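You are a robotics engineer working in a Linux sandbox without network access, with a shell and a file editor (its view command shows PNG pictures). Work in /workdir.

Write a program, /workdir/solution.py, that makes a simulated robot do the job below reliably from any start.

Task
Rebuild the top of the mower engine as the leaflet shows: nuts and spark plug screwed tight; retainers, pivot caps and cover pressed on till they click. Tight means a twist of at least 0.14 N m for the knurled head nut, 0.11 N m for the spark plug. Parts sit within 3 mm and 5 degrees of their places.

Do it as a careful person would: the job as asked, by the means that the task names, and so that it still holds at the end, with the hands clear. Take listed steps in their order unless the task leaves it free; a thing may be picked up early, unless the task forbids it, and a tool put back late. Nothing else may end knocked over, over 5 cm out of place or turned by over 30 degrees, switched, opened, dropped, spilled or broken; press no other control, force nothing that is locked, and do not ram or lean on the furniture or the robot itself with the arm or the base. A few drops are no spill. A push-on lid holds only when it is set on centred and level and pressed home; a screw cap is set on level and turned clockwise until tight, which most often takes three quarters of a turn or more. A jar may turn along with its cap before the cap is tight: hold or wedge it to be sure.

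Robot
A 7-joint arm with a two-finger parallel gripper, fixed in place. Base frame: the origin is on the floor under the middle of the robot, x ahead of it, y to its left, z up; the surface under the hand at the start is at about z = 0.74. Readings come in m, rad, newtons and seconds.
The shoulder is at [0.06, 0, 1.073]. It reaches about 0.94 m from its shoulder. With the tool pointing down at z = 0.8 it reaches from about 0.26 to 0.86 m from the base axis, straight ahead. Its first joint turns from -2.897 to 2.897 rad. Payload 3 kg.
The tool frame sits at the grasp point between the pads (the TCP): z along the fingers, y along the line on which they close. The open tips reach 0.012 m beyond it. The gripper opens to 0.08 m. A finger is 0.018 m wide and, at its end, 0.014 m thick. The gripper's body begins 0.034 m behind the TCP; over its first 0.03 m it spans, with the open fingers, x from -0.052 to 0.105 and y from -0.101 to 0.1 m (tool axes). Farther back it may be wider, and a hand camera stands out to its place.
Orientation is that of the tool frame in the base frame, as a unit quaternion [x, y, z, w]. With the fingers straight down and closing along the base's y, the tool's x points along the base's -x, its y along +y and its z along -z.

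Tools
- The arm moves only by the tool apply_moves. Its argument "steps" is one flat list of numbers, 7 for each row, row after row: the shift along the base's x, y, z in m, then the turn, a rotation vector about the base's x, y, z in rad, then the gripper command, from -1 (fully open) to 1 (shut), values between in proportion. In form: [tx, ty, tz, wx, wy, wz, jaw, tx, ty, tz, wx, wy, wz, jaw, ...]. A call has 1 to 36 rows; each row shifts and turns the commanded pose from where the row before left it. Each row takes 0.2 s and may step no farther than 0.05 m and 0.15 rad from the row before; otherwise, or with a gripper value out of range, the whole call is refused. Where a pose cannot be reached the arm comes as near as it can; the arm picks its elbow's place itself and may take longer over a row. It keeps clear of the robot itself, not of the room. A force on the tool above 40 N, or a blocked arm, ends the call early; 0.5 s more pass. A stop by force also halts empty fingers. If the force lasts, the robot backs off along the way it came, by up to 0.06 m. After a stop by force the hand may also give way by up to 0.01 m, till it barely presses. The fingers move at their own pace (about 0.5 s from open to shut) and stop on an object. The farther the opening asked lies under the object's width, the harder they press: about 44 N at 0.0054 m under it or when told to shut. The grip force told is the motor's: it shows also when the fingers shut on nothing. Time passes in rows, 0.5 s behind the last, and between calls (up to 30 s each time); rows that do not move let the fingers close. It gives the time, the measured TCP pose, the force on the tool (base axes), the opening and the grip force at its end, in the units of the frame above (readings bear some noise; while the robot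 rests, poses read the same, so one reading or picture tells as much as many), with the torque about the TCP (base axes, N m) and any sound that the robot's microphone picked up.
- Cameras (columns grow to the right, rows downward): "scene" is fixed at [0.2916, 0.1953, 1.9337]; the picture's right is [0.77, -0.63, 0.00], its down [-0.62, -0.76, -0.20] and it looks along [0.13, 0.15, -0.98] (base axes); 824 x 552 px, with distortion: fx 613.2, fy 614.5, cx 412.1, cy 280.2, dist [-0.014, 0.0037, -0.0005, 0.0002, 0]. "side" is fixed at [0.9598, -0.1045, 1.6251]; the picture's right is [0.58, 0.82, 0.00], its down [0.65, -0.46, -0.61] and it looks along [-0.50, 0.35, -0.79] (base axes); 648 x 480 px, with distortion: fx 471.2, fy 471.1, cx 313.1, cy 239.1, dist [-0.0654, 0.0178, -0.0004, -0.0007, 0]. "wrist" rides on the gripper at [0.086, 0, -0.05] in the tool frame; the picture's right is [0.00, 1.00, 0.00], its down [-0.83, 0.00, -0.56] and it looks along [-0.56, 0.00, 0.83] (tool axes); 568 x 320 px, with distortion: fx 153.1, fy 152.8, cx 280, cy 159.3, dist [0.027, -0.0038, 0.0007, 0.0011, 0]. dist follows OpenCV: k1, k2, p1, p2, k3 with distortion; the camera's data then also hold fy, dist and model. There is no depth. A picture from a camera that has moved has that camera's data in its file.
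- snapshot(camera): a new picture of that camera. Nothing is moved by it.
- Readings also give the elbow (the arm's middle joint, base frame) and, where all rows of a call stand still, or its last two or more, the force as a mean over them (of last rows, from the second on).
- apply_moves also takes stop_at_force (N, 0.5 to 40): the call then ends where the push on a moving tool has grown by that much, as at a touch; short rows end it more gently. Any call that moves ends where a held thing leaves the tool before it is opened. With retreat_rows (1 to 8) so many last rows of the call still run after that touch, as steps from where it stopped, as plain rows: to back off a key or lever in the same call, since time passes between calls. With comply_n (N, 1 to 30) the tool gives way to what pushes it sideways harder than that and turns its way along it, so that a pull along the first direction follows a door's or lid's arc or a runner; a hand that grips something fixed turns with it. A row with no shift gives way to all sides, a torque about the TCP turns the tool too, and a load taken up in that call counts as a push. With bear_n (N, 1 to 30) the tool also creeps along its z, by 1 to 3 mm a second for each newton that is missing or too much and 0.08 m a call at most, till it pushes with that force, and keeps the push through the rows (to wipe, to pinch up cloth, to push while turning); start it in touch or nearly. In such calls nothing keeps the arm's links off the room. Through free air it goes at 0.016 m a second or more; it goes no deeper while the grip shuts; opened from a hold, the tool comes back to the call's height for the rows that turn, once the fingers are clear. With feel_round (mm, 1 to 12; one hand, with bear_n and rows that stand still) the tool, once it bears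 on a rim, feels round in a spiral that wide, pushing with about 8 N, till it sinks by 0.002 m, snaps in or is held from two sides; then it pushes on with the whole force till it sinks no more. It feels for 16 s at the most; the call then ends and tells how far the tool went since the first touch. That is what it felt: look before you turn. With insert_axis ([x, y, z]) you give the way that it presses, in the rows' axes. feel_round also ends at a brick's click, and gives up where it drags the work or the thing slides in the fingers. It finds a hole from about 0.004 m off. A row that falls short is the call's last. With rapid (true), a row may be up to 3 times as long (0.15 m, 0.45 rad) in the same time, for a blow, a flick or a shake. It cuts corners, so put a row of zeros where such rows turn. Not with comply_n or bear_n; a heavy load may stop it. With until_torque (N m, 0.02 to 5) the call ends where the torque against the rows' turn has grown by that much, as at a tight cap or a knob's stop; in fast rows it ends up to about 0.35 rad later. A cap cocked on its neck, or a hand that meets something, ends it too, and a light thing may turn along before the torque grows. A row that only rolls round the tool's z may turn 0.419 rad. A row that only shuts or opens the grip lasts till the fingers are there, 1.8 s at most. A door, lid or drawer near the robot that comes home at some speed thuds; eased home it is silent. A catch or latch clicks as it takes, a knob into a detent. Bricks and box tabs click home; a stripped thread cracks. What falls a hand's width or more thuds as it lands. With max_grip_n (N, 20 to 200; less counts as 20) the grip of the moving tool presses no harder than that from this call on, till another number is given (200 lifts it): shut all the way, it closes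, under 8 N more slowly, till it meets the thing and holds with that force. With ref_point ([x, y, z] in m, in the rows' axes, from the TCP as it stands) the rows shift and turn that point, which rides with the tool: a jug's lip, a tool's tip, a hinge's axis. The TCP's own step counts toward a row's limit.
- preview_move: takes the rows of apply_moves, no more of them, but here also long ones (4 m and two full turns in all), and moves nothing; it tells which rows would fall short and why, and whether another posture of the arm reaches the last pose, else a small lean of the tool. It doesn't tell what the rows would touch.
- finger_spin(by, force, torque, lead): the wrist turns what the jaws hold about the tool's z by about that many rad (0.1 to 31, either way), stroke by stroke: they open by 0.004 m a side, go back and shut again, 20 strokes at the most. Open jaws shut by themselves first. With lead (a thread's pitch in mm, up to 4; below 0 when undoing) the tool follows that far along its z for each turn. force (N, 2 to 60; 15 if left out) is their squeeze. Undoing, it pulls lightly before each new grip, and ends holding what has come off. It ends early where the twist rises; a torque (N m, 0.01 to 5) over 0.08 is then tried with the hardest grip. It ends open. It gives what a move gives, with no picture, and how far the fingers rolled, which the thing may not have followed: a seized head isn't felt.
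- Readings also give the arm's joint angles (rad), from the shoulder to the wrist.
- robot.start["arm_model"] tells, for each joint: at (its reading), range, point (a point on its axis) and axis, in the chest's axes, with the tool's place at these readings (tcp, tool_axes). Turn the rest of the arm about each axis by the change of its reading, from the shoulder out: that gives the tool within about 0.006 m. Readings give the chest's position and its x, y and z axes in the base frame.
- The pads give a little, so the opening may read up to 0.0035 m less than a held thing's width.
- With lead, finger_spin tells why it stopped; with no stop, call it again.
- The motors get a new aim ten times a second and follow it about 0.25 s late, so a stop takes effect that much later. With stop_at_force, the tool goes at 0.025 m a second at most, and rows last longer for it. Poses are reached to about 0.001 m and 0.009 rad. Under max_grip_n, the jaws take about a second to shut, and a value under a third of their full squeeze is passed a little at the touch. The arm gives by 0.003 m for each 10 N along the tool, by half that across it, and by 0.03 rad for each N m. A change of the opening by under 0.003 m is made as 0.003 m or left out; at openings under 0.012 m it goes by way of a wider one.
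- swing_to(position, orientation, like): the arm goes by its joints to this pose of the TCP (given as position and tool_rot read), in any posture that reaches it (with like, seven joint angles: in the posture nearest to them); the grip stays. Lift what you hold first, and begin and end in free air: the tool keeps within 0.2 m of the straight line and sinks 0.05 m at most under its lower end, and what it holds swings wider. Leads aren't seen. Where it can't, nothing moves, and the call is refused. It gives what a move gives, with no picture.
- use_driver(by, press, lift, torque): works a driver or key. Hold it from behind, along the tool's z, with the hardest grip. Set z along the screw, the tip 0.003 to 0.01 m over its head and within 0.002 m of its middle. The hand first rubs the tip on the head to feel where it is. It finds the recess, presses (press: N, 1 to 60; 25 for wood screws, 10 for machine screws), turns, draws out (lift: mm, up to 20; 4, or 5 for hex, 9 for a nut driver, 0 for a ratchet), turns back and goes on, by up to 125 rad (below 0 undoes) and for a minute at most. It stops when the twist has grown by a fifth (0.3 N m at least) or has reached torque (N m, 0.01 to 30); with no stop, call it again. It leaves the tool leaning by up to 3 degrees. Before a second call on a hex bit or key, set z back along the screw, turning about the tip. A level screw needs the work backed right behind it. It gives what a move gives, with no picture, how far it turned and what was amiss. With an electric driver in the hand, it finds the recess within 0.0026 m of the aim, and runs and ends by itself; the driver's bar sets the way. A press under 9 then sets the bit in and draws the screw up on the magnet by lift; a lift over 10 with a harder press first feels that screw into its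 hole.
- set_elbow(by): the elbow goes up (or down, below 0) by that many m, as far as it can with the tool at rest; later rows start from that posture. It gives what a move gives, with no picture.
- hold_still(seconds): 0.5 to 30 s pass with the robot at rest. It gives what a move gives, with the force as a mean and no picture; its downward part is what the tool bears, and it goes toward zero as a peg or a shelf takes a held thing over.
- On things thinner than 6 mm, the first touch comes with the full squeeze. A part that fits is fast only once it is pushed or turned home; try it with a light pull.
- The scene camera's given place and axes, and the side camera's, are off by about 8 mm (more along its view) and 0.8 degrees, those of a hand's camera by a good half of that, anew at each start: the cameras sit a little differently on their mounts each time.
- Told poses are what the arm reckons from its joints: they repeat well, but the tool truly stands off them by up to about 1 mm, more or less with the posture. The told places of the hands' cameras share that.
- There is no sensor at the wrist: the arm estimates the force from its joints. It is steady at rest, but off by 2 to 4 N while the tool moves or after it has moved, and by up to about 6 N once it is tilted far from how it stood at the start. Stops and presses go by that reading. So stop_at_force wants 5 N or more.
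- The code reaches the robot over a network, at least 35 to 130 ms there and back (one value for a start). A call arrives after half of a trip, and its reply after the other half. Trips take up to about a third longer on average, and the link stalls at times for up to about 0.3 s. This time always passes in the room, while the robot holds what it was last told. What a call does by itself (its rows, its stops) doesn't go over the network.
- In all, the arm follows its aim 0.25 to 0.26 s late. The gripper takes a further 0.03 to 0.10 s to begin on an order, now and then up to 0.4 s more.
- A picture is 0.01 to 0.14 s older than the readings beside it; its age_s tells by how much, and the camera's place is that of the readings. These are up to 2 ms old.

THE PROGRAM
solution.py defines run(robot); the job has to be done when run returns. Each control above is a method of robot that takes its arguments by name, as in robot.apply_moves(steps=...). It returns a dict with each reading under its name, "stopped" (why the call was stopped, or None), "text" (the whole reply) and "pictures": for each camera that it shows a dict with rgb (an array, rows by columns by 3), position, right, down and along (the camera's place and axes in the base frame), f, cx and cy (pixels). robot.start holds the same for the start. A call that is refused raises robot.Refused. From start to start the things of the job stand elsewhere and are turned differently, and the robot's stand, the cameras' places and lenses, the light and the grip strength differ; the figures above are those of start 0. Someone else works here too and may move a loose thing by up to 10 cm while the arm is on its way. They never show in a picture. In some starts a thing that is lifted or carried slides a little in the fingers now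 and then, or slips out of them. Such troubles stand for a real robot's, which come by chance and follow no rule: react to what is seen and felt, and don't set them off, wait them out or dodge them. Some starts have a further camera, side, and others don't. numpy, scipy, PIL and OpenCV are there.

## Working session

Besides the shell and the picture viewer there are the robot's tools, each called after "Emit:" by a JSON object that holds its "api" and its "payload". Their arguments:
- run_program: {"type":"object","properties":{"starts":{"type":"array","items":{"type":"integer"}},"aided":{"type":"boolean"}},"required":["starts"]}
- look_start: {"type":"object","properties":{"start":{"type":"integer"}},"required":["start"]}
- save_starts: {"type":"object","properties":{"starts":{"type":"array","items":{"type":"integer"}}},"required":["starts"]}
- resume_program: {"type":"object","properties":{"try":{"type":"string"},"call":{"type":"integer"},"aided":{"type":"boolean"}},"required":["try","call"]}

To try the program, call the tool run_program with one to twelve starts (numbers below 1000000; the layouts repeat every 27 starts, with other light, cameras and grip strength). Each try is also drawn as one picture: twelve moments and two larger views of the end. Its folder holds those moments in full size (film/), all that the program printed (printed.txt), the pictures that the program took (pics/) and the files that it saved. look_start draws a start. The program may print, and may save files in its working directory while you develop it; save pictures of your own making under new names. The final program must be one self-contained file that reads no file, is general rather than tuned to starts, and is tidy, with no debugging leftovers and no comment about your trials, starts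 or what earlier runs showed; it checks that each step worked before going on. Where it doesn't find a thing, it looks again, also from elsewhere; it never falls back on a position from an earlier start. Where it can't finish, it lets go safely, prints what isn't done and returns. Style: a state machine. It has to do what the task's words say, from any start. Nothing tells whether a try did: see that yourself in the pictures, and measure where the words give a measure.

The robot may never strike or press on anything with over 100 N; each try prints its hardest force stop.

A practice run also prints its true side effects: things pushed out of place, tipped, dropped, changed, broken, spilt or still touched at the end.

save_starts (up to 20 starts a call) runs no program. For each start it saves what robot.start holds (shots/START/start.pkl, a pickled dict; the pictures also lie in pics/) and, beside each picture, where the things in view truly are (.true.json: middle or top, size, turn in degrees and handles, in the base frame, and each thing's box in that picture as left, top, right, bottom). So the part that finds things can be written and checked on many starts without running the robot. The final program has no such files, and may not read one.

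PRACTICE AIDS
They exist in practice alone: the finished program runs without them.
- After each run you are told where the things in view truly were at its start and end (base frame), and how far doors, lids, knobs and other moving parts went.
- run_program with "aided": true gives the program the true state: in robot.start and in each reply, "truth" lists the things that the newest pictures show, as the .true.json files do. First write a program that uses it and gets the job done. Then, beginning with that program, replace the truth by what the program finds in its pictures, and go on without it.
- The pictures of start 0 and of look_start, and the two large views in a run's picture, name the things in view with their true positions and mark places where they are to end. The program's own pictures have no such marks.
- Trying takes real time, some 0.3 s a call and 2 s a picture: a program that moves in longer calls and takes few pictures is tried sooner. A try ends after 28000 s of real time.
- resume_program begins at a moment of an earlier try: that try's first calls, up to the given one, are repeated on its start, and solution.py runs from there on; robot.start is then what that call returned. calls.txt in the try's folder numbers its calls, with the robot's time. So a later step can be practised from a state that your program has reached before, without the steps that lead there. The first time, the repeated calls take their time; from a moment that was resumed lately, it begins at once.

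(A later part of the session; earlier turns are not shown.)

```bash
cd /workdir && cat src/j_skills.py
```

```text
# ------------------------------------------------------------------------------------------------
# Mounting the parts
# ------------------------------------------------------------------------------------------------

@dataclass(eq=False)
class Step:
    kind: Kind
    place: tuple        # of the part's origin, in the frame of the head or else of the deck
    turns: tuple        # yaws that it may have there; for round parts, the tool's bearings
    lift: float         # how far above its place it is lined up
    opening: float      # of the fingers when they let go
    sweep: float = 0.0  # degrees by which the tool turns it clockwise at one go
    frame: Pose = None  # for a place that is not on the engine

    @property
    def on_head(self):
        return self.kind not in (GASKET, HEAD, NUT)


HEAD_TOP = 35.5
TIGHT = 0.22        # N m: more than nuts and plug need, less than the pads slip at
NUT_TURNS, PLUG_TURNS = 6.3, 4.2
STEPS = [Step(GASKET, (0, 0, 1.5), (0,), 60, 10), Step(HEAD, (0, 0, HEAD_TOP), (0,), 52, 76),
         Step(NUT, (-48, 33, HEAD_TOP), (218, 38), 34, 24, 98),
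         Step(NUT, (48, -33, HEAD_TOP), (220, 190, 250, 160, 280), 34, 24, 165),
         Step(NUT, (48, 33, HEAD_TOP), (240, 60), 34, 24, 98),
         Step(NUT, (-48, -33, HEAD_TOP), (220, 190, 250, 160, 280), 34, 24, 165),
         Step(PLUG, (0, PLUG_Y, -12), (140, 155, 125, 70, 85, 55, 110, 170, 40, 95, 185, 200, 25, 10, 215, -5), 36, 30, 35),
         *[Step(SPRING, (x, 0, 0), (90 - 45 * np.sign(x), 270 - 45 * np.sign(x)), 56, 24) for x in SIDES],
         *[Step(RETAINER, (x, 0, 20), (90 - 45 * np.sign(x), 270 - 45 * np.sign(x)), 36, 24) for x in SIDES],
         *[Step(ROD, (x, ROD_Y, 30.5 - ROD_LENGTH), (90, 270), 150, 12) for x in SIDES],
         *[Step(ROCKER, (x, POST_Y, 30.5), (0, 180), 30, 19) for x in SIDES],
         *[Step(CAP, (x, POST_Y, 34.2), (180, 0), 26, 20) for x in SIDES],
         Step(COVER, (0, 26.8, 0), (0, 180), 64, 80)]


class Fitter(Scooper):
    """Knows how each kind of part is mounted, fastened and checked."""
    turned = 0.0  # DEVONLY

    def __init__(self, robot):
        super().__init__(robot)
        self.fast = False       # whether the part of the present step is known to hold
        self.turned = 0.0       # the turns that it has been given

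    def base(self, step):
        if step.frame or not step.on_head:
            return step.frame or self.deck
        heads = [thing.pose for thing in self.mounted if thing.kind is HEAD]
        return heads[0] if heads else self.deck.raised(HEAD_TOP)

    def tool_at(self, step, load, yaw):
        """The tool pose that has the load in its place."""
        place, held = self.base(step).moved(*step.place, yaw), load.pose.inverse()
        if step.kind.round or step.kind in (ROD, PLUG):
            place = place.moved(yaw=-bearing(held.R))
        return place @ held

    def retreat(self, step, tool):
        """Where the tool draws back to after it has let go."""
        if step.kind is GASKET:
            return tool.shifted(self.deck.R @ [-18, -18, 0] * MM)
        return tool @ at(z=-32 if step.kind is PLUG else -50)

    def plan_mount(self, step, load, gap):
        """(yaw, spot above the place) from which the load can be mounted, or None."""
        planner = self.planner
        slanted = step.kind in (PLUG, ROD) and abs(load.pose.R[2, 2]) < 0.7
        near = () if slanted or step.frame else self.mounted + self.all_of(BLOCK)
        axis = self.base(step)(*step.place)
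        tops = {self.tool_at(step, load, yaw * DEG).raised(step.lift): yaw * DEG for yaw in step.turns}

        def suits(top, joints):
            down = top.raised(-step.lift + 4 * (step.kind is PLUG))
            path = [down.spun(-share * step.sweep * DEG, axis) for share in np.linspace(0, 1, 5)]
            path.append(self.retreat(step, path[-1]))
            return planner.passes(top, joints, path, step.opening, near) is not None

        spot = planner.first(list(tops), gap, load, suits)
        return spot and (tops[spot.pose], spot)

    def usable(self, step):
        """A test of whether a grasp lets the hand mount the part."""
        known = {}

        def test(grasp):
            load = Thing(step.kind, grasp.held.inverse())
            key = tuple(np.round(self.tool_at(step, load, 0).points(100 * np.eye(3)), 4).flat)
            if key not in known:
                known[key] = self.plan_mount(step, load, grasp.width)
            return known[key]

        return test

    def measure_head(self):
        """The head has some play on its studs, so its holes are measured once it is screwed down."""
        head, = self.all_of(HEAD)
        views = [view for yaw in (0, 180) if (view := self.view_of(head.pose(0, 20), 170, -30, (yaw,)))]
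        if views:
            found = fit(views, head_holes_drawing, self.deck.raised(HEAD_TOP), (0.001, 0.001, 0, 0, 0, 0.01), (3, 2, 1.5))
            note("head", n=len(views), match=found.match, seen=found.seen, at=self.deck.local(found.pose.p), yaw=wrap(found.pose.yaw - self.deck.yaw) / DEG)
            if found.match > 0.55:
                head.pose = found.pose

    def measure_load(self, view):
        """Sees whether the load has slid down between the fingers."""
        load, pose = self.load, view.hand @ self.load.pose
        held, *slid = (fit([view], load.kind.drawing, pose.raised(-slide), (0.0003, 0.0003, 0.002, 0, 0, 0), (3, 2, 1.5))
                       for slide in range(0, 13, 3))
        found = max(slid, key=lambda found: found.match)
        note("load", load.kind.name, held=held.match, match=found.match, seen=found.seen, slide=(pose.p - found.pose.p)[2] / MM)
        if found.match > max(held.match + 0.15, 0.45) and found.pose.p[2] < pose.p[2] - 1.5 * MM:
            load.pose = view.hand.inverse() @ pose.raised((found.pose.p - pose.p)[2] / MM)

    def measure_rod(self, view, least):
        """Finds the held rod's tip; the rod stands partly off the pads' middle, partly it leans."""
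        pose = view.hand @ self.load.pose
        poses = [pose.shifted(shift * MM) for shift in lattice(*[np.arange(-10, 10.1, 0.8)] * 2, (0,), 0)[:, :3]]
        eye = pose.local(view.camera.p)
        score = contrast(view, poses, rod_tip_drawing(eye)) - contrast(view, poses, flanks(0, 0, 3, -22, -6, eye, 6)) / 2
        found = fit([view], rod_tip_drawing, poses[np.argmax(score)], ROUND, (1.5, 1.5))
        note("rod tip", match=found.match, seen=found.seen, shift=(found.pose.p - pose.p) @ view.hand.R / MM)
        if found.match > least and found.seen > 0.7:
            lean = turn(np.cross(found.pose.p - pose.p, UP), 0.5 / (ROD_LENGTH * MM))
            self.load.pose = view.hand.inverse() @ Pose(found.pose.p, lean @ pose.R)

    def line_up(self, step):
        """Brings the load above its place and measures both; returns the tool's pose at the place."""
        plan = self.plan_mount(step, self.load, self.arm.gap)
        if plan is None:
            raise Trouble(f"the {step.kind.name} cannot be brought to its place")
        yaw, spot = plan
        self.travel(spot)
        if step.kind is GASKET:
            self.measure_held_gasket()
            return self.tool_at(step, self.load, yaw)
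        view = self.arm.look()
        if step.kind is ROD:
            self.measure_rod(view, 0.9 if step.frame else 0.5)
        else:
            self.measure_load(view)
        return self.tool_at(step, self.load, yaw)

    def lower(self, goal, careful, newtons=6.0):
        """Lowers the load till it rests, slowly from a height (mm) on; returns how high it rests."""
        arm = self.arm
        arm.settle(goal.raised(self.above(goal)), 15)
        for _ in range(3):
            height = self.above(goal)
            arm.touch(goal.raised(-5), newtons, careful + 8)
            note("lower", above=self.above(goal), off=goal.local(arm.pose.p)[:2], force=arm.force)
            if arm.dropped:
                raise Trouble(f"the {self.load.kind.name} slipped out of the fingers")
            if self.above(goal) < 2.5 or height - self.above(goal) < 1.5:
                break
        return self.above(goal)

    def feel_in(self, goal, newtons, **options):
        """Feels round for the hole or the pin that the load has missed."""
        clicked = self.arm.press(newtons, feel_round=3, **options)
        note("feel", above=self.above(goal), off=goal.local(self.arm.pose.p), clicked=clicked)
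        return clicked

    def is_fast(self):
        """Tries the load with a light pull."""
        arm = self.arm
        start = arm.aim
        before = arm.pose.p[2]
        arm.follow([start.raised(3)], 1)
        risen = (arm.pose.p[2] - before) / MM
        note("pull", risen=risen, force=arm.force)
        arm.follow([start], 1)
        return risen < 1.5

    def leave(self, step, pose=None):
        """Lets go of the mounted load and draws back."""
        thing = self.let_go(step.opening)
        thing.pose = pose or Pose(self.base(step)(*step.place), thing.pose.level().R)
        self.mounted.append(thing)
        self.arm.glide(self.retreat(step, self.arm.pose), step=12)
        return thing

    # Parts that are only set in place

    def peck(self, goal, rim, depth, spacing):
        """Tries places round the goal till the load passes a rim and goes down to depth (mm above it)."""
        arm = self.arm
        for shift in np.vstack([ring(0, 0, 0, k * spacing, count) for k, count in enumerate((1, 6, 10, 14))]):
            there = goal.shifted(self.deck.R @ shift * MM)
            arm.settle(there.raised(np.clip(self.above(goal) + 4, rim + 4, rim + 16)), 15)
            if not arm.touch(there.raised(depth), 5) or self.above(goal) < depth + 6:
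                return
            note("peck", shift=shift, above=self.above(goal), force=arm.force)
            if arm.dropped:
                raise Trouble(f"the {self.load.kind.name} slipped out of the fingers")
        raise Trouble(f"the {self.load.kind.name} does not go down into its place")

    def mount_gasket(self, step):
        arm = self.arm
        self.peck(self.line_up(step), 44, 18, 1.2)
        thing = self.let_go(step.opening)
        thing.pose = self.deck.moved(*step.place)
        self.mounted.append(thing)
        arm.glide(self.retreat(step, arm.aim), step=4)

    def mount_head(self, step):
        goal = self.line_up(step)
        if self.lower(goal, 48, 9) > 12:
            self.feel_in(goal, 10)
            self.arm.touch(self.arm.aim.raised(-self.above(goal) - 4), 9)
        if self.above(goal) > 12:
            raise Trouble("the head does not go down over the studs")
        self.leave(step, self.deck.moved(*step.place))

    def mount_spring(self, step):
        goal = self.line_up(step)
        if self.lower(goal, 34) > 12:
            raise Trouble("the spring does not go over the valve")
        self.leave(step)

    def mount_rod(self, step):
        goal = self.line_up(step)
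        if self.lower(goal, ROD_LENGTH - 30.5 + 8) > 90:
            self.feel_in(goal, 6, insert_axis=[0.0, 0.0, -1.0])
            self.arm.touch(self.arm.aim.raised(-self.above(goal) - 4), 6)
        if self.above(goal) > 55:
            slid = max(self.above(goal) - (ROD_LENGTH - 30.5), 0) % 10
            self.load.pose = self.load.pose.moved(z=-slid)
            raise Trouble("the push rod does not go into its hole")
        self.leave(step)

    def mount_rocker(self, step):
        goal = self.line_up(step)
        if self.lower(goal, 20) > 3.5:
            self.feel_in(goal, 6)
        if self.above(goal) > 3.5:
            raise Trouble("the rocker does not go over its post")
        self.leave(step)

    # Parts that click home

    def mount_push_fit(self, step):
        arm, name = self.arm, step.kind.name
        goal = self.line_up(step)
        height = self.lower(goal, {RETAINER: 14, CAP: 17, COVER: 58}[step.kind], 7)
        clicked = arm.snapped
        if height > 3.5:
            clicked |= self.feel_in(goal, 10)
        if self.above(goal) > 4.5 or apart(arm.pose.p, goal.p) > 4.5 and not clicked:
            raise Trouble(f"the {name} does not go on")
        clicked = clicked or arm.press(24) or arm.press(30)
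        note("pressed", above=self.above(goal), clicked=clicked, force=arm.force)
        arm.follow([arm.aim.raised(arm.force[2] / 2.5)], 3)
        arm.aim = arm.pose
        if not clicked and not self.is_fast():
            raise Trouble(f"the {name} does not click home")
        self.fast = True
        self.leave(step)

    def fasten_push_fit(self, step, thing):
        """Presses a part home with the finger tips, after it has got away from between them."""
        arm, top = self.arm, max(high[2] for _, high, _ in step.kind.boxes)
        home = Pose(thing.pose(z=top + 12), pointing(self.base(step).yaw + step.turns[0] * DEG))
        self.come_down_on(home.raised(16), 9)
        arm.touch(home, 7)
        if self.above(home) > 3.5 or not (arm.press(24) or arm.press(30) or self.above(home) < 0.8):
            raise Trouble(f"the {step.kind.name} does not click home")
        arm.glide(arm.aim.raised(50), step=12)

    # Parts that are screwed

    def start_thread(self, step, goal):
        """Turns the load clockwise under a light push till its thread has caught."""
        arm, axis, self.turned = self.arm, self.base(step)(*step.place), 0.0
        for _ in range(3):
            start = arm.aim
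            arm.follow([start.raised(-1).spun(-share * step.sweep * DEG, axis) for share in np.linspace(0, 1, 4)])
            arm.follow([arm.aim.raised(1)])
            if self.is_fast():
                return
            arm.follow([start.raised(2).spun(-share * step.sweep * DEG, axis) for share in np.linspace(1, 0, 4)])
            arm.touch(start.raised(-4), 5)
        raise Trouble(f"the {step.kind.name}'s thread does not catch")

    def screw(self, start, sweep, opening, turns, most):
        """Turns a part clockwise, hold after hold, by most turns at the most; True once it is tight.

        The torque reading is noisy, so it counts only when the part has had about the turns that
        its thread takes, and only if it passes TIGHT in several strokes.
        """
        arm, stalls = self.arm, []
        self.come_down_on(start, opening)
        for _ in range(int(most * 2 * np.pi / sweep)):
            arm.grip(arm.SHUT)
            start = arm.centred(start)
            held = arm.gap > 8
            arm.send(arm.rolls(start, -sweep, arm.SHUT), until_torque=TIGHT)
            if not held or arm.gap < 8 or (arm.stopped and not arm.stalled):
                raise Trouble("the fingers lost their hold while screwing")
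            start = arm.centred(start)
            gone = wrap(bearing(start.R) - bearing(arm.pose.R) - sweep / 2) + sweep / 2
            stalls.append(arm.stalled and (2 if gone < 45 * DEG else 1))
            self.turned += sweep / (2 * np.pi)
            note("stall", len(stalls), turned=self.turned, gone=gone / DEG, gap=arm.gap, twist=arm.twist) if arm.stalled else None
            arm.grip(opening)
            if (self.turned > turns and sum(stalls[-4:]) >= 7
                    or self.turned > turns + 1.5 and np.count_nonzero(stalls[-5:]) >= 3):
                return True
            if not arm.send([(start.spun(-gone), opening)] + arm.rolls(start.spun(-gone), gone, opening)):
                raise Trouble("the fingers met something while screwing")
            arm.learn()
        return False

    def come_down_on(self, tool, opening):
        """Brings the open fingers round a part on the engine."""
        arm = self.arm
        if np.linalg.norm(arm.pose.p - tool.p) > 16 * MM:
            spot = self.planner.first([tool.raised(55)], opening)
            if spot is None:
                raise Trouble("a part on the engine cannot be reached from above")
            self.travel(spot, opening)
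        arm.opening = opening
        arm.settle(tool.raised(max(self.above(tool), 0)))
        if self.above(tool) > 2 and arm.touch(tool, 8, 30):
            raise Trouble("the fingers met something on their way down to the engine")
        arm.settle(tool)

    def mount_nut(self, step):
        goal = self.line_up(step)
        if not 4 < self.lower(goal, 13, 5) < 15:
            raise Trouble("the nut does not meet its stud")
        self.start_thread(step, goal)
        self.let_go(step.opening)
        self.mounted.append(Thing(NUT, Pose(self.deck(*step.place), turn(UP, bearing(goal.R)))))

    def fasten_nut(self, step, nut):
        start = Pose(nut.pose(z=25), pointing(nut.pose.yaw))
        if not self.screw(start, step.sweep * DEG, step.opening, NUT_TURNS, 11):
            raise Trouble("the nut does not come tight")
        self.arm.glide(self.arm.aim.raised(50), step=12)

    def mount_plug(self, step):
        arm = self.arm
        goal = self.line_up(step)
        if self.lower(goal, 20, 5) > 8:
            self.feel_in(goal, 8, insert_axis=[0.0, 0.0, -1.0])
        if self.above(goal) > 8:
            raise Trouble("the spark plug does not go into its hole")
        self.start_thread(step, goal)
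        self.leave(step)

    def fasten_plug(self, step, plug):
        """Runs the plug down by its insulator and tightens it by its hexagon, between the valves."""
        planner, sweep = self.planner, 80 * DEG
        tops = [Pose(plug.pose(z=106), pointing(self.base(step).yaw + yaw * DEG)) for yaw in (130, 310)]
        spot = planner.first(tops, 30, suits=lambda top, joints: planner.passes(
            top, joints, [top.raised(-69), top.raised(-69).spun(-sweep)], 30, self.mounted) is not None)
        if spot is None:
            raise Trouble("the spark plug cannot be reached from above")
        self.travel(spot, 22)
        self.screw(Pose(plug.pose(z=51), spot.pose.R), sweep, 20, PLUG_TURNS, 2.7 - self.turned)
        if not self.screw(Pose(plug.pose(z=37), spot.pose.R), sweep, 29, PLUG_TURNS, 5.5):
            raise Trouble("the spark plug does not come tight")
        self.arm.glide(self.arm.aim.raised(60), step=12)

    def mount(self, step):
        skills = {GASKET: self.mount_gasket, HEAD: self.mount_head, NUT: self.mount_nut, PLUG: self.mount_plug,
                  SPRING: self.mount_spring, ROD: self.mount_rod, ROCKER: self.mount_rocker}
        skills.get(step.kind, self.mount_push_fit)(step)

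    def fasten(self, step):
        skills = {NUT: self.fasten_nut, PLUG: self.fasten_plug, RETAINER: self.fasten_push_fit,
                  CAP: self.fasten_push_fit, COVER: self.fasten_push_fit}
        if step.kind in skills and not self.fast:
            skills[step.kind](step, self.mounted[-1])
        self.fast = True

    def inspect(self, step):
        """Looks, from several sides if need be, whether the last part is at its place."""
        thing, arm = self.mounted[-1], self.arm
        drawing = rod_top_drawing if step.kind is ROD else step.kind.drawing
        target = thing.pose(z=ROD_LENGTH * (step.kind is ROD))
        for yaw in (90, 270, 0, 180) if step.kind in (GASKET, HEAD) or not self.fast else (None, 90, 270, 0):
            view = arm.look() if yaw is None else self.view_from(
                [arm.viewpoint(target, self.deck.yaw + (yaw + more) * DEG, 0, 175) for more in (0, -30, 30)])
            for height in () if view is None else (0,) if self.fast else (0, 3, 6, 9):
                found = fit([view], drawing, thing.pose.raised(height), ROUND if step.kind.round else FLAT, (4, 3, 2, 1.5))
                note("inspect", step.kind.name, yaw, height, match=found.match, seen=found.seen, at=thing.pose.local(found.pose.p), turn=wrap(found.pose.yaw - thing.pose.yaw) / DEG, share=colour_share(view, thing))
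                if found.match > 0.55 and apart(found.pose.p, thing.pose.p) < 3.5:
                    return True
        return False
```

```bash
cd /workdir && cat src/i_bench.py
```

```text
# ------------------------------------------------------------------------------------------------
# The bench: what stands where, and how the arm gets about, looks, picks up and puts down
# ------------------------------------------------------------------------------------------------

# Places on the table, in the engine's frame, from above which it is looked over.
SURVEYS = ([(0, 170), (190, 130), (380, 20), (220, -100), (-150, -120), (-380, 0), (-200, 110)],
           [(-110, 180), (110, 190), (320, 170), (450, -90), (160, 0), (30, -170), (-170, -10),
            (-330, -120), (-400, 140)])


class Bench:
    way_back = (); scenes = ()  # DEVONLY
    def __init__(self, robot):
        self.arm = Arm(robot)
        self.chain = self.arm.chain
        self.level, self.deck, self.table = TABLE_GUESS, None, None
        self.fixed, self.loose, self.mounted = [], [], []
        self.kept_free = []             # (centres, radii) of balls within which nothing is put down
        self.load = self.grasp = None   # the thing in the hand, in the tool's frame, and its grasp
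        self.care = 6.0
        self.way_back = []              # the poses through which the hand last came down

    @property
    def things(self):
        return self.fixed + self.loose + self.mounted

    @property
    def planner(self):
        return Planner(self.chain, self.level, self.things, self.care)

    @property
    def knows_all(self):
        return all(len(self.all_of(kind)) == kind.count for kind in (ROD, *LOOSE))

    def all_of(self, kind):
        return [thing for thing in self.things if thing.kind.proper is kind]

    def above(self, goal):
        """How far (mm) the tool is above a pose."""
        return (self.arm.pose.p[2] - goal.p[2]) / MM

    def sweep(self, path, gap):
        """(centres, radii) of balls that cover the hand and the arm along a path, and some more."""
        balls = hand_balls(gap, 6)
        centres, radii = self.chain.arm_balls(self.chain.solve(path, 0.0)[0])
        return [(np.array([pose.points(balls[:, :3]) for pose in path]), balls[:, 3] + 4), (centres, radii + 14)]

    def in_the_way(self, solids):
        return any(room(solids, centres, radii).min() < 0 for centres, radii in self.kept_free)

    # Getting about

    def rise(self):
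        """Goes up to where the arm can swing freely, if need be by feeling back the way it came."""
        arm = self.arm
        for pose in [arm.aim, *self.way_back]:
            if pose is not arm.aim and arm.touch(pose, 12, 0):
                break
            spot = self.planner.way_up(arm.pose, arm.joints, arm.gap, self.load)
            if spot:
                arm.glide(*spot.way)
            if spot or pose in self.way_back[-1:]:
                self.way_back = []
                return
        raise Trouble("there is no free way up")

    def swing(self, top, joints, splits=2):
        """Swings to a pose above everything; in stages if the robot finds no way at one go."""
        arm = self.arm
        if arm.swing(top, joints):
            return
        note("swing refused", a=arm.joints, b=joints)
        if not splits:
            raise Trouble("the arm finds no way to swing")
        middle = (arm.joints + joints)[None] / 2
        p, R, _, _ = self.chain.forward(middle)
        height = max(p[0, 2], top.p[2], arm.pose.p[2]) + 40 * MM
        stage = Pose(np.r_[self.chain.shoulder[:2], height] + 0.6 * heading(self.chain.azimuth(p[0])),
                     pointing(bearing(R[0])))
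        self.swing(stage, self.chain.solve([stage], 0.0)[0][0], splits - 1)
        self.swing(top, joints, splits - 1)

    def get_clear(self):
        """Backs the hand out after a trouble; returns the load, as last held, if that is lost."""
        arm, lost = self.arm, None
        if self.load and (arm.dropped or arm.gap < self.grasp.width / 3):
            lost = Thing(self.load.kind, arm.pose @ self.load.pose)
            self.load = self.grasp = None
        if not self.load and (arm.reply["grip_force"] > 3 or arm.opening < arm.gap - 2):
            arm.grip(arm.gap + 8)
        back = UP if self.load else -arm.pose.R[:, 2]
        arm.touch(arm.pose.shifted(45 * MM * back), 20, 0)
        return lost

    def travel(self, spot, opening=None):
        arm, way = self.arm, [spot.pose]
        opening = arm.opening if opening is None else opening
        end = None
        if apart(arm.pose.p, spot.pose.p) < 150:
            end = self.planner.passes(arm.pose, arm.joints, way, max(arm.gap, opening), (), self.load, 10)
        if end is None or abs(end - spot.joints).max() > 0.25 or abs(end - arm.joints).max() > 1.0:
            self.rise()
            self.swing(spot.way[-1], spot.top_joints)
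            way = spot.way[-2::-1] + way
        arm.opening, self.way_back = opening, [spot.pose, *spot.way]
        arm.glide(*way)
        note("drift", planned=spot.joints, got=arm.joints) if abs(arm.joints - spot.joints)[[0, 2]].max() > 0.2 else None

    def view_from(self, poses):
        """A picture from the first of the tool poses that can be reached, or None."""
        spot = self.planner.first(poses, self.arm.gap, self.load)
        if spot is None:
            return None
        self.travel(spot)
        return self.arm.look()

    def view_of(self, target, distance, pitch=-34, yaws=(0, 180)):
        """A picture of a point from above, or from nearer to the robot if that is out of reach."""
        azimuth = self.chain.azimuth(target)
        return self.view_from([self.arm.viewpoint(target - back * MM * heading(azimuth), azimuth + yaw * DEG,
                                                  pitch * DEG, distance)
                               for back in range(0, 300, 30) for yaw in yaws])

    # Looking

    def locate_block(self):
        """Finds the block, and by its known shape how the camera sits on the hand."""
        arm, deck = self.arm, None
        ahead = self.chain.azimuth(arm.pose.p)
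        for aside in (0, -50, 50, -100, 100):
            target = np.r_[self.chain.shoulder[:2], self.level] + 0.52 * heading(ahead + aside * DEG)
            view = self.view_of(target, 520, -30)
            deck = view and find_deck(view, self.level)
            if deck:
                break
        if not deck:
            raise Trouble("the engine block is not in sight")
        self.fixed = [Thing(BLOCK, deck)]
        azimuth = self.chain.azimuth(deck.p)
        views = [self.view_from([arm.viewpoint(deck(0, 10), azimuth + yaw * DEG, (pitch + more) * DEG, distance)
                                 for more in (0, 10, 20)])
                 for yaw, pitch, distance in ((0, -30, 230), (-90, 0, 190), (180, -10, 190), (90, 0, 190), (0, 0, 165))]
        views = [view for view in views if view]
        deck = max((fit(views, deck_drawing, deck.moved(yaw=yaw * DEG), FLAT_ANY_HEIGHT, WIDE_SEARCH, calibrate=True)
                    for yaw in range(0, 360, 90)), key=lambda found: found.match).pose
        deck = self.calibrate(views, deck, FLAT_ANY_HEIGHT)
        tool = Pose(deck(0, 0, 12), pointing(deck.yaw + np.pi))
        spot = self.planner.first([tool.raised(40), tool.spun(np.pi).raised(40)], arm.SHUT)
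        if spot is None:
            raise Trouble("the engine block is out of reach")
        self.travel(spot, arm.SHUT)
        arm.settle(spot.pose.raised(-33), 15)
        if not arm.touch(spot.pose.raised(-48), 5):
            raise Trouble("the fingers did not find the engine block")
        note("deck touch", above=self.above(tool), z=arm.pose.p[2] * 1e3 - 12)
        self.deck = self.calibrate(views, deck.raised(self.above(tool)), FLAT)
        self.level = self.deck(z=-DECK)[2]
        arm.glide(spot.pose)

    def calibrate(self, views, deck, freedom):
        """Fits the deck and the camera's offset on its mount to the views; returns the deck."""
        for reaches in [WIDE_SEARCH] * 3 + [(2, 1.5)]:
            found = fit(views, deck_drawing, deck, freedom, reaches, calibrate=True)
            deck = found.pose
            for view in views:
                view.mount = found.mount
        note("calibrate", match=found.match, mount=found.mount * 1e3, z=deck.p[2] * 1e3)
        if len(views) < 3 or found.match < 0.73:
            raise Trouble("the engine block could not be measured")
        self.arm.mount, self.fixed = found.mount, [Thing(BLOCK, deck)]
        return deck

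    def survey(self):
        """Finds all that is still to be mounted; looks from other places if something is missing."""
        wanted = {kind: kind.count - sum(thing.kind is kind for thing in self.mounted) for kind in LOOSE}
        wanted = {kind: count for kind, count in wanted.items() if count}
        views = []
        for places in SURVEYS:
            views += [self.view_of(self.deck(x, y, -DECK), 410) for x, y in places]
            views = [view for view in views if view]
            if not self.all_of(LEAFLET):
                self.table = Table(views, self.deck, self.chain.shoulder)
                self.fixed += filter(None, [find_leaflet(self.table, self.deck)])
            self.fixed = [thing for thing in self.fixed if thing.kind is not HOLDER]
            stands = self.all_of(STAND) if GASKET in wanted else []
            known = [thing for thing in self.fixed + self.mounted if thing not in stands]
            found = find_things(views, {HOLDER: 1, **wanted}, known, self.table, self.deck.p, 720)
            self.fixed += [thing for thing in found if thing.kind is HOLDER]
            self.loose = [thing for thing in found if thing.kind is not HOLDER]
            if not self.all_of(STAND):
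                self.fixed += [Thing(STAND, gasket.pose) for gasket in self.all_of(GASKET)]
            for holder in self.all_of(HOLDER):
                guesses = (rod.pose(z=ROD_LENGTH / 2) for rod in rod_guesses(views, self.things, self.table))
                places = itertools.chain([holder.pose.p], itertools.islice(guesses, 4))
                for rod in itertools.islice(self.find_rods(places), ROD.count - len(self.all_of(ROD))):
                    self.loose.append(rod)
            if self.all_of(LEAFLET) and self.knows_all:
                return

    def view_holder(self):
        """A picture of the rod holder, by which it is measured anew."""
        holder, = self.all_of(HOLDER)
        view = self.view_of(holder.pose(20, 0, 40), 280, -5, (0, 180, 60, -60))
        found = view and fit([view], holder_drawing, holder.pose, FLAT)
        note("holder", match=found.match, seen=found.seen, moved=holder.pose.local(found.pose.p)) if found else None
        if not found or found.match < 0.6:
            raise Trouble("the rod holder is not where it was")
        holder.pose = found.pose
        return view

    def free_slots(self):
        """The poses in the holder in which no rod is known to stand."""
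        slots = [holder.pose.moved(x, 0, 5) for holder in self.all_of(HOLDER) for x in ROD_SLOTS]
        return [slot for slot in slots
                if all(apart(slot.p, thing.pose.p) > 25 for thing in self.loose if thing.kind is ROD)]

    def find_rods(self, places):
        """Yields the rods that are not known yet: those upright in the holder, then any near the places."""
        view = self.view_holder()
        for slot in self.free_slots():
            found = pinpoint_rod(view, slot)
            note("slot", match=found.match, seen=found.seen, lean=slot.local(found.pose.p))
            if found.match > 0.7:
                yield Thing(ROD, found.pose)
        for place in places:
            yield from filter(None, [self.rod_near(place)])

    def rod_near(self, place):
        """A rod that lies or leans near a place, as seen from three sides, or None."""
        for _ in range(2):
            views = [self.view_of(np.r_[place[:2], self.level + 30 * MM], 240, -10, side + np.array([0, 25, -25]))
                     for side in (-110, 0, 110)]
            views = [view for view in views if view]
            rod = next(rod_guesses(views, self.things, self.table), None)
            if rod is None:
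                return None
            was, place = place, rod.pose(z=ROD_LENGTH / 2)
            if apart(was, place) < 60:
                break
        found = fit_rod([view.without(solids_of(self.loose)) for view in views], rod, FREE)
        note("rod near", match=found.match, seen=found.seen, at=self.deck.local(found.pose(z=63)), tilt=found.pose.tilt / DEG)
        return rod_between(found.pose.p, found.pose(z=ROD_LENGTH)) if found.match > 0.5 else None

    def view_near(self, thing):
        """A picture from where the hand is, without the other things."""
        others = [other for other in self.loose if other is not thing and other.kind is not ROD]
        held = [Thing(self.load.kind, self.arm.pose @ self.load.pose)] if self.load else []
        return self.arm.look().without(solids_of(others + held))

    def sight(self, thing):
        """Measures a loose thing from where the hand is; False if it is not where it was."""
        view = self.view_near(thing)
        if thing.kind is ROD:
            found, share = pinpoint_rod(view, thing.pose), 1.0
        elif thing.kind is LYING_ROD:
            found, share = fit_rod([view], thing, FLAT), 1.0
        else:
            found = pinpoint([view], thing)
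            share = colour_share(view, Thing(thing.kind, found.pose))
        note("sight", thing.kind.name, match=found.match, seen=found.seen, share=share, moved=apart(found.pose.p, thing.pose.p))
        topples = any(kind.proper is thing.kind.proper for kind in FALLEN)
        if found.match < (0.65 if share < 0.35 else 0.56 if topples else 0.45):
            return False
        thing.pose = found.pose
        return True

    def search(self, thing):
        """Looks from higher up for a thing that has been moved, and from close by how it lies."""
        proper, place = thing.kind.proper, thing.patch.p
        view = proper is not ROD and self.view_of(place, 290)
        self.loose.remove(thing)
        known = [other for other in self.things if not (other.kind is STAND and proper is GASKET)]
        found = next(self.find_rods([place]) if proper is ROD else
                     iter(find_things([view], {proper: 1}, known, self.table, place, 220) if view else ()), None)
        if not found:
            raise Trouble(f"the {proper.name} is not where it was")
        note("search", thing.kind.name, moved=apart(found.pose.p, thing.pose.p), at=self.deck.local(found.patch.p), tilt=found.patch.tilt / DEG)
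        thing.kind, thing.pose = found.kind, found.pose
        self.loose.append(thing)
        if any(kind.proper is proper for kind in FALLEN):
            views = [self.view_of(thing.patch(z=8), 140 + 110 * bool(self.load), -5, yaws)
                     for yaws in ((0, 180, 30, -30, 150, -150), (90, -90, 60, -60, 120, -120))]
            others = solids_of(other for other in known if other in self.loose and other.kind is not ROD)
            if any(views):
                thing.kind, thing.pose = recognise([one.without(others) for one in views if one], thing)

    # Picking up and putting down

    def plan_pick(self, thing, choice, usable=None, planner=None):
        """(grasp, spot above it) for the best of the grasps that can be made and used, or None."""
        planner = planner or self.planner
        for grasp, joints in planner.grasps(thing, choice):
            if usable is None or usable(grasp):
                spot = planner.approach(thing, grasp, joints, Thing(thing.kind, grasp.held.inverse()))
                if spot:
                    return grasp, spot
        return None

    def pick(self, thing, choice, usable=None):
        """Picks the thing up with one of the grasps; False if none of them can be made."""
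        arm, kind, name = self.arm, thing.kind, thing.kind.name
        for _ in range(5):
            if thing.kind is not kind:
                raise Trouble(f"the {name} does not lie as it did")
            plan = self.plan_pick(thing, choice, usable)
            if plan is None:
                return False
            grasp, spot = plan
            planned = thing.pose @ grasp.tool
            self.travel(spot, grasp.opening)
            if not self.sight(thing):
                self.search(thing)
                continue
            tool = thing.pose @ grasp.tool
            spare, _ = self.planner.rate([tool], grasp.opening, (thing,), seed=arm.joints)
            off = apart(tool.p, planned.p) + 35 * abs(wrap(bearing(tool.R) - bearing(planned.R)))
            if off < (8 if spare[0] > -1 else 1.5):
                break
        else:
            raise Trouble(f"the {name} keeps moving")
        back = spot.pose.p - planned.p
        arm.settle(tool.shifted(0.6 * back))
        thin = kind is LYING_ROD    # then the fingers feel for the table and close just above it
        deep = tool.raised(-4 * thin)
        if arm.touch(deep, 8, 7) and (self.above(tool) < 4 or arm.touch(deep, 8, 7)) or thin:
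            if self.above(tool) > 3:
                raise Trouble(f"the fingers met something on their way to the {name}")
            tool = tool.raised(self.above(tool) + (0.6 if thin else 1))
        arm.settle(tool)
        miss = (thing.pose @ grasp.tool).local(arm.pose.p) * [1, 0, 1]
        arm.grip(arm.SHUT)
        note("grip", name, gap=arm.gap, force=arm.reply["grip_force"], miss=miss, cost=grasp.cost)
        if not -3.5 < arm.gap - grasp.width < 3:
            raise Trouble(f"the fingers did not close on the {name} as they should")
        self.loose.remove(thing)
        self.hold(thing.kind, grasp, grasp.held.inverse().shifted(-miss * MM))
        arm.glide(tool.shifted(back), step=15)
        if thing.kind is ROD:
            arm.glide(arm.aim.raised(10))
        return True

    def tip_up(self, thing, usable=None):
        """Tips a fallen thing up by a quarter turn; False if it cannot be taken as it lies."""
        kind = thing.kind
        if not self.pick(thing, tipping_grasps(kind), usable):
            return False
        self.load.kind = kind.righted
        self.rise()
        thing = self.put_down(lambda there: True)
        self.search(thing)
        if thing.kind is kind:
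            raise Trouble(f"the {kind.name} has fallen back")
        return True

    def hold(self, kind, grasp, pose):
        self.load, self.grasp = Thing(kind, pose), grasp

    def let_go(self, opening):
        """Opens the fingers; returns the thing that they held, as it now stands."""
        thing = Thing(self.load.kind, self.arm.pose @ self.load.pose)
        self.load = self.grasp = None
        self.arm.grip(opening)
        return thing

    def free_places(self, kind):
        """Poses on the table with room all round for the kind, the best first."""
        points = self.table.sheet.points[::5, ::5].reshape(-1, 3)
        size, radius = max(kind.half), self.chain.radius(points)
        points = points[(self.table.margin(points) > 45 + size) & (radius > 0.36) & (radius < 0.76)]
        solids = solids_of(self.things)
        low, high = (room(solids, (points + height * MM * UP)[:, None], np.zeros(1), enough)
                     for height, enough in ((5, size + 55.0), (90, 130.0)))
        merit = (low + high / 2 - 200 * np.maximum(abs(self.chain.radius(points) - 0.56) - 0.1, 0)
                 - 10 * np.linalg.norm(points - self.arm.pose.p, axis=1))
        best = (points[k] for k in np.argsort(-merit) if low[k] > size + 20
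                and not self.in_the_way([Solid(Pose(points[k]), *upright(1.5 * size + 10, 0, 2 * size + 15))]))
        for point in itertools.islice(best, 0, 60, 3):
            yield [Pose.flat(*point, self.chain.azimuth(point) + yaw * DEG) @ kind.rest for yaw in range(0, 360, 30)]

    def put_down(self, handy):
        """Sets the load down on the table at a place from which it is handy to take again."""
        arm, kind, held = self.arm, self.load.kind, self.load.pose.inverse()
        grasp = replace(self.grasp, tool=held, held=held)
        for poses in self.free_places(kind):
            planner = self.planner
            spare, joints = planner.rate([pose.raised(4) @ held for pose in poses], grasp.opening, swivel=0.0)
            for k in np.argsort(abs(joints[:, 4:] - [0, 0.9, 0]) @ [1, 2, 0.5]):
                thing = Thing(kind, poses[k])
                spot = spare[k] >= 0 and handy(thing) and planner.approach(
                    Thing(kind, poses[k].raised(4)), grasp, joints[k], self.load)
                if spot:
                    self.travel(spot)
                    tool = thing.pose @ held
                    arm.settle(tool.raised(16))
                    arm.touch(tool.raised(-1), 5, 8)
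                    self.let_go(grasp.opening)
                    self.loose.append(thing)
                    arm.glide(arm.aim.shifted(spot.pose.p - tool.p), step=15)
                    return thing
        raise Trouble(f"there is no room to put the {kind.name} down")
```

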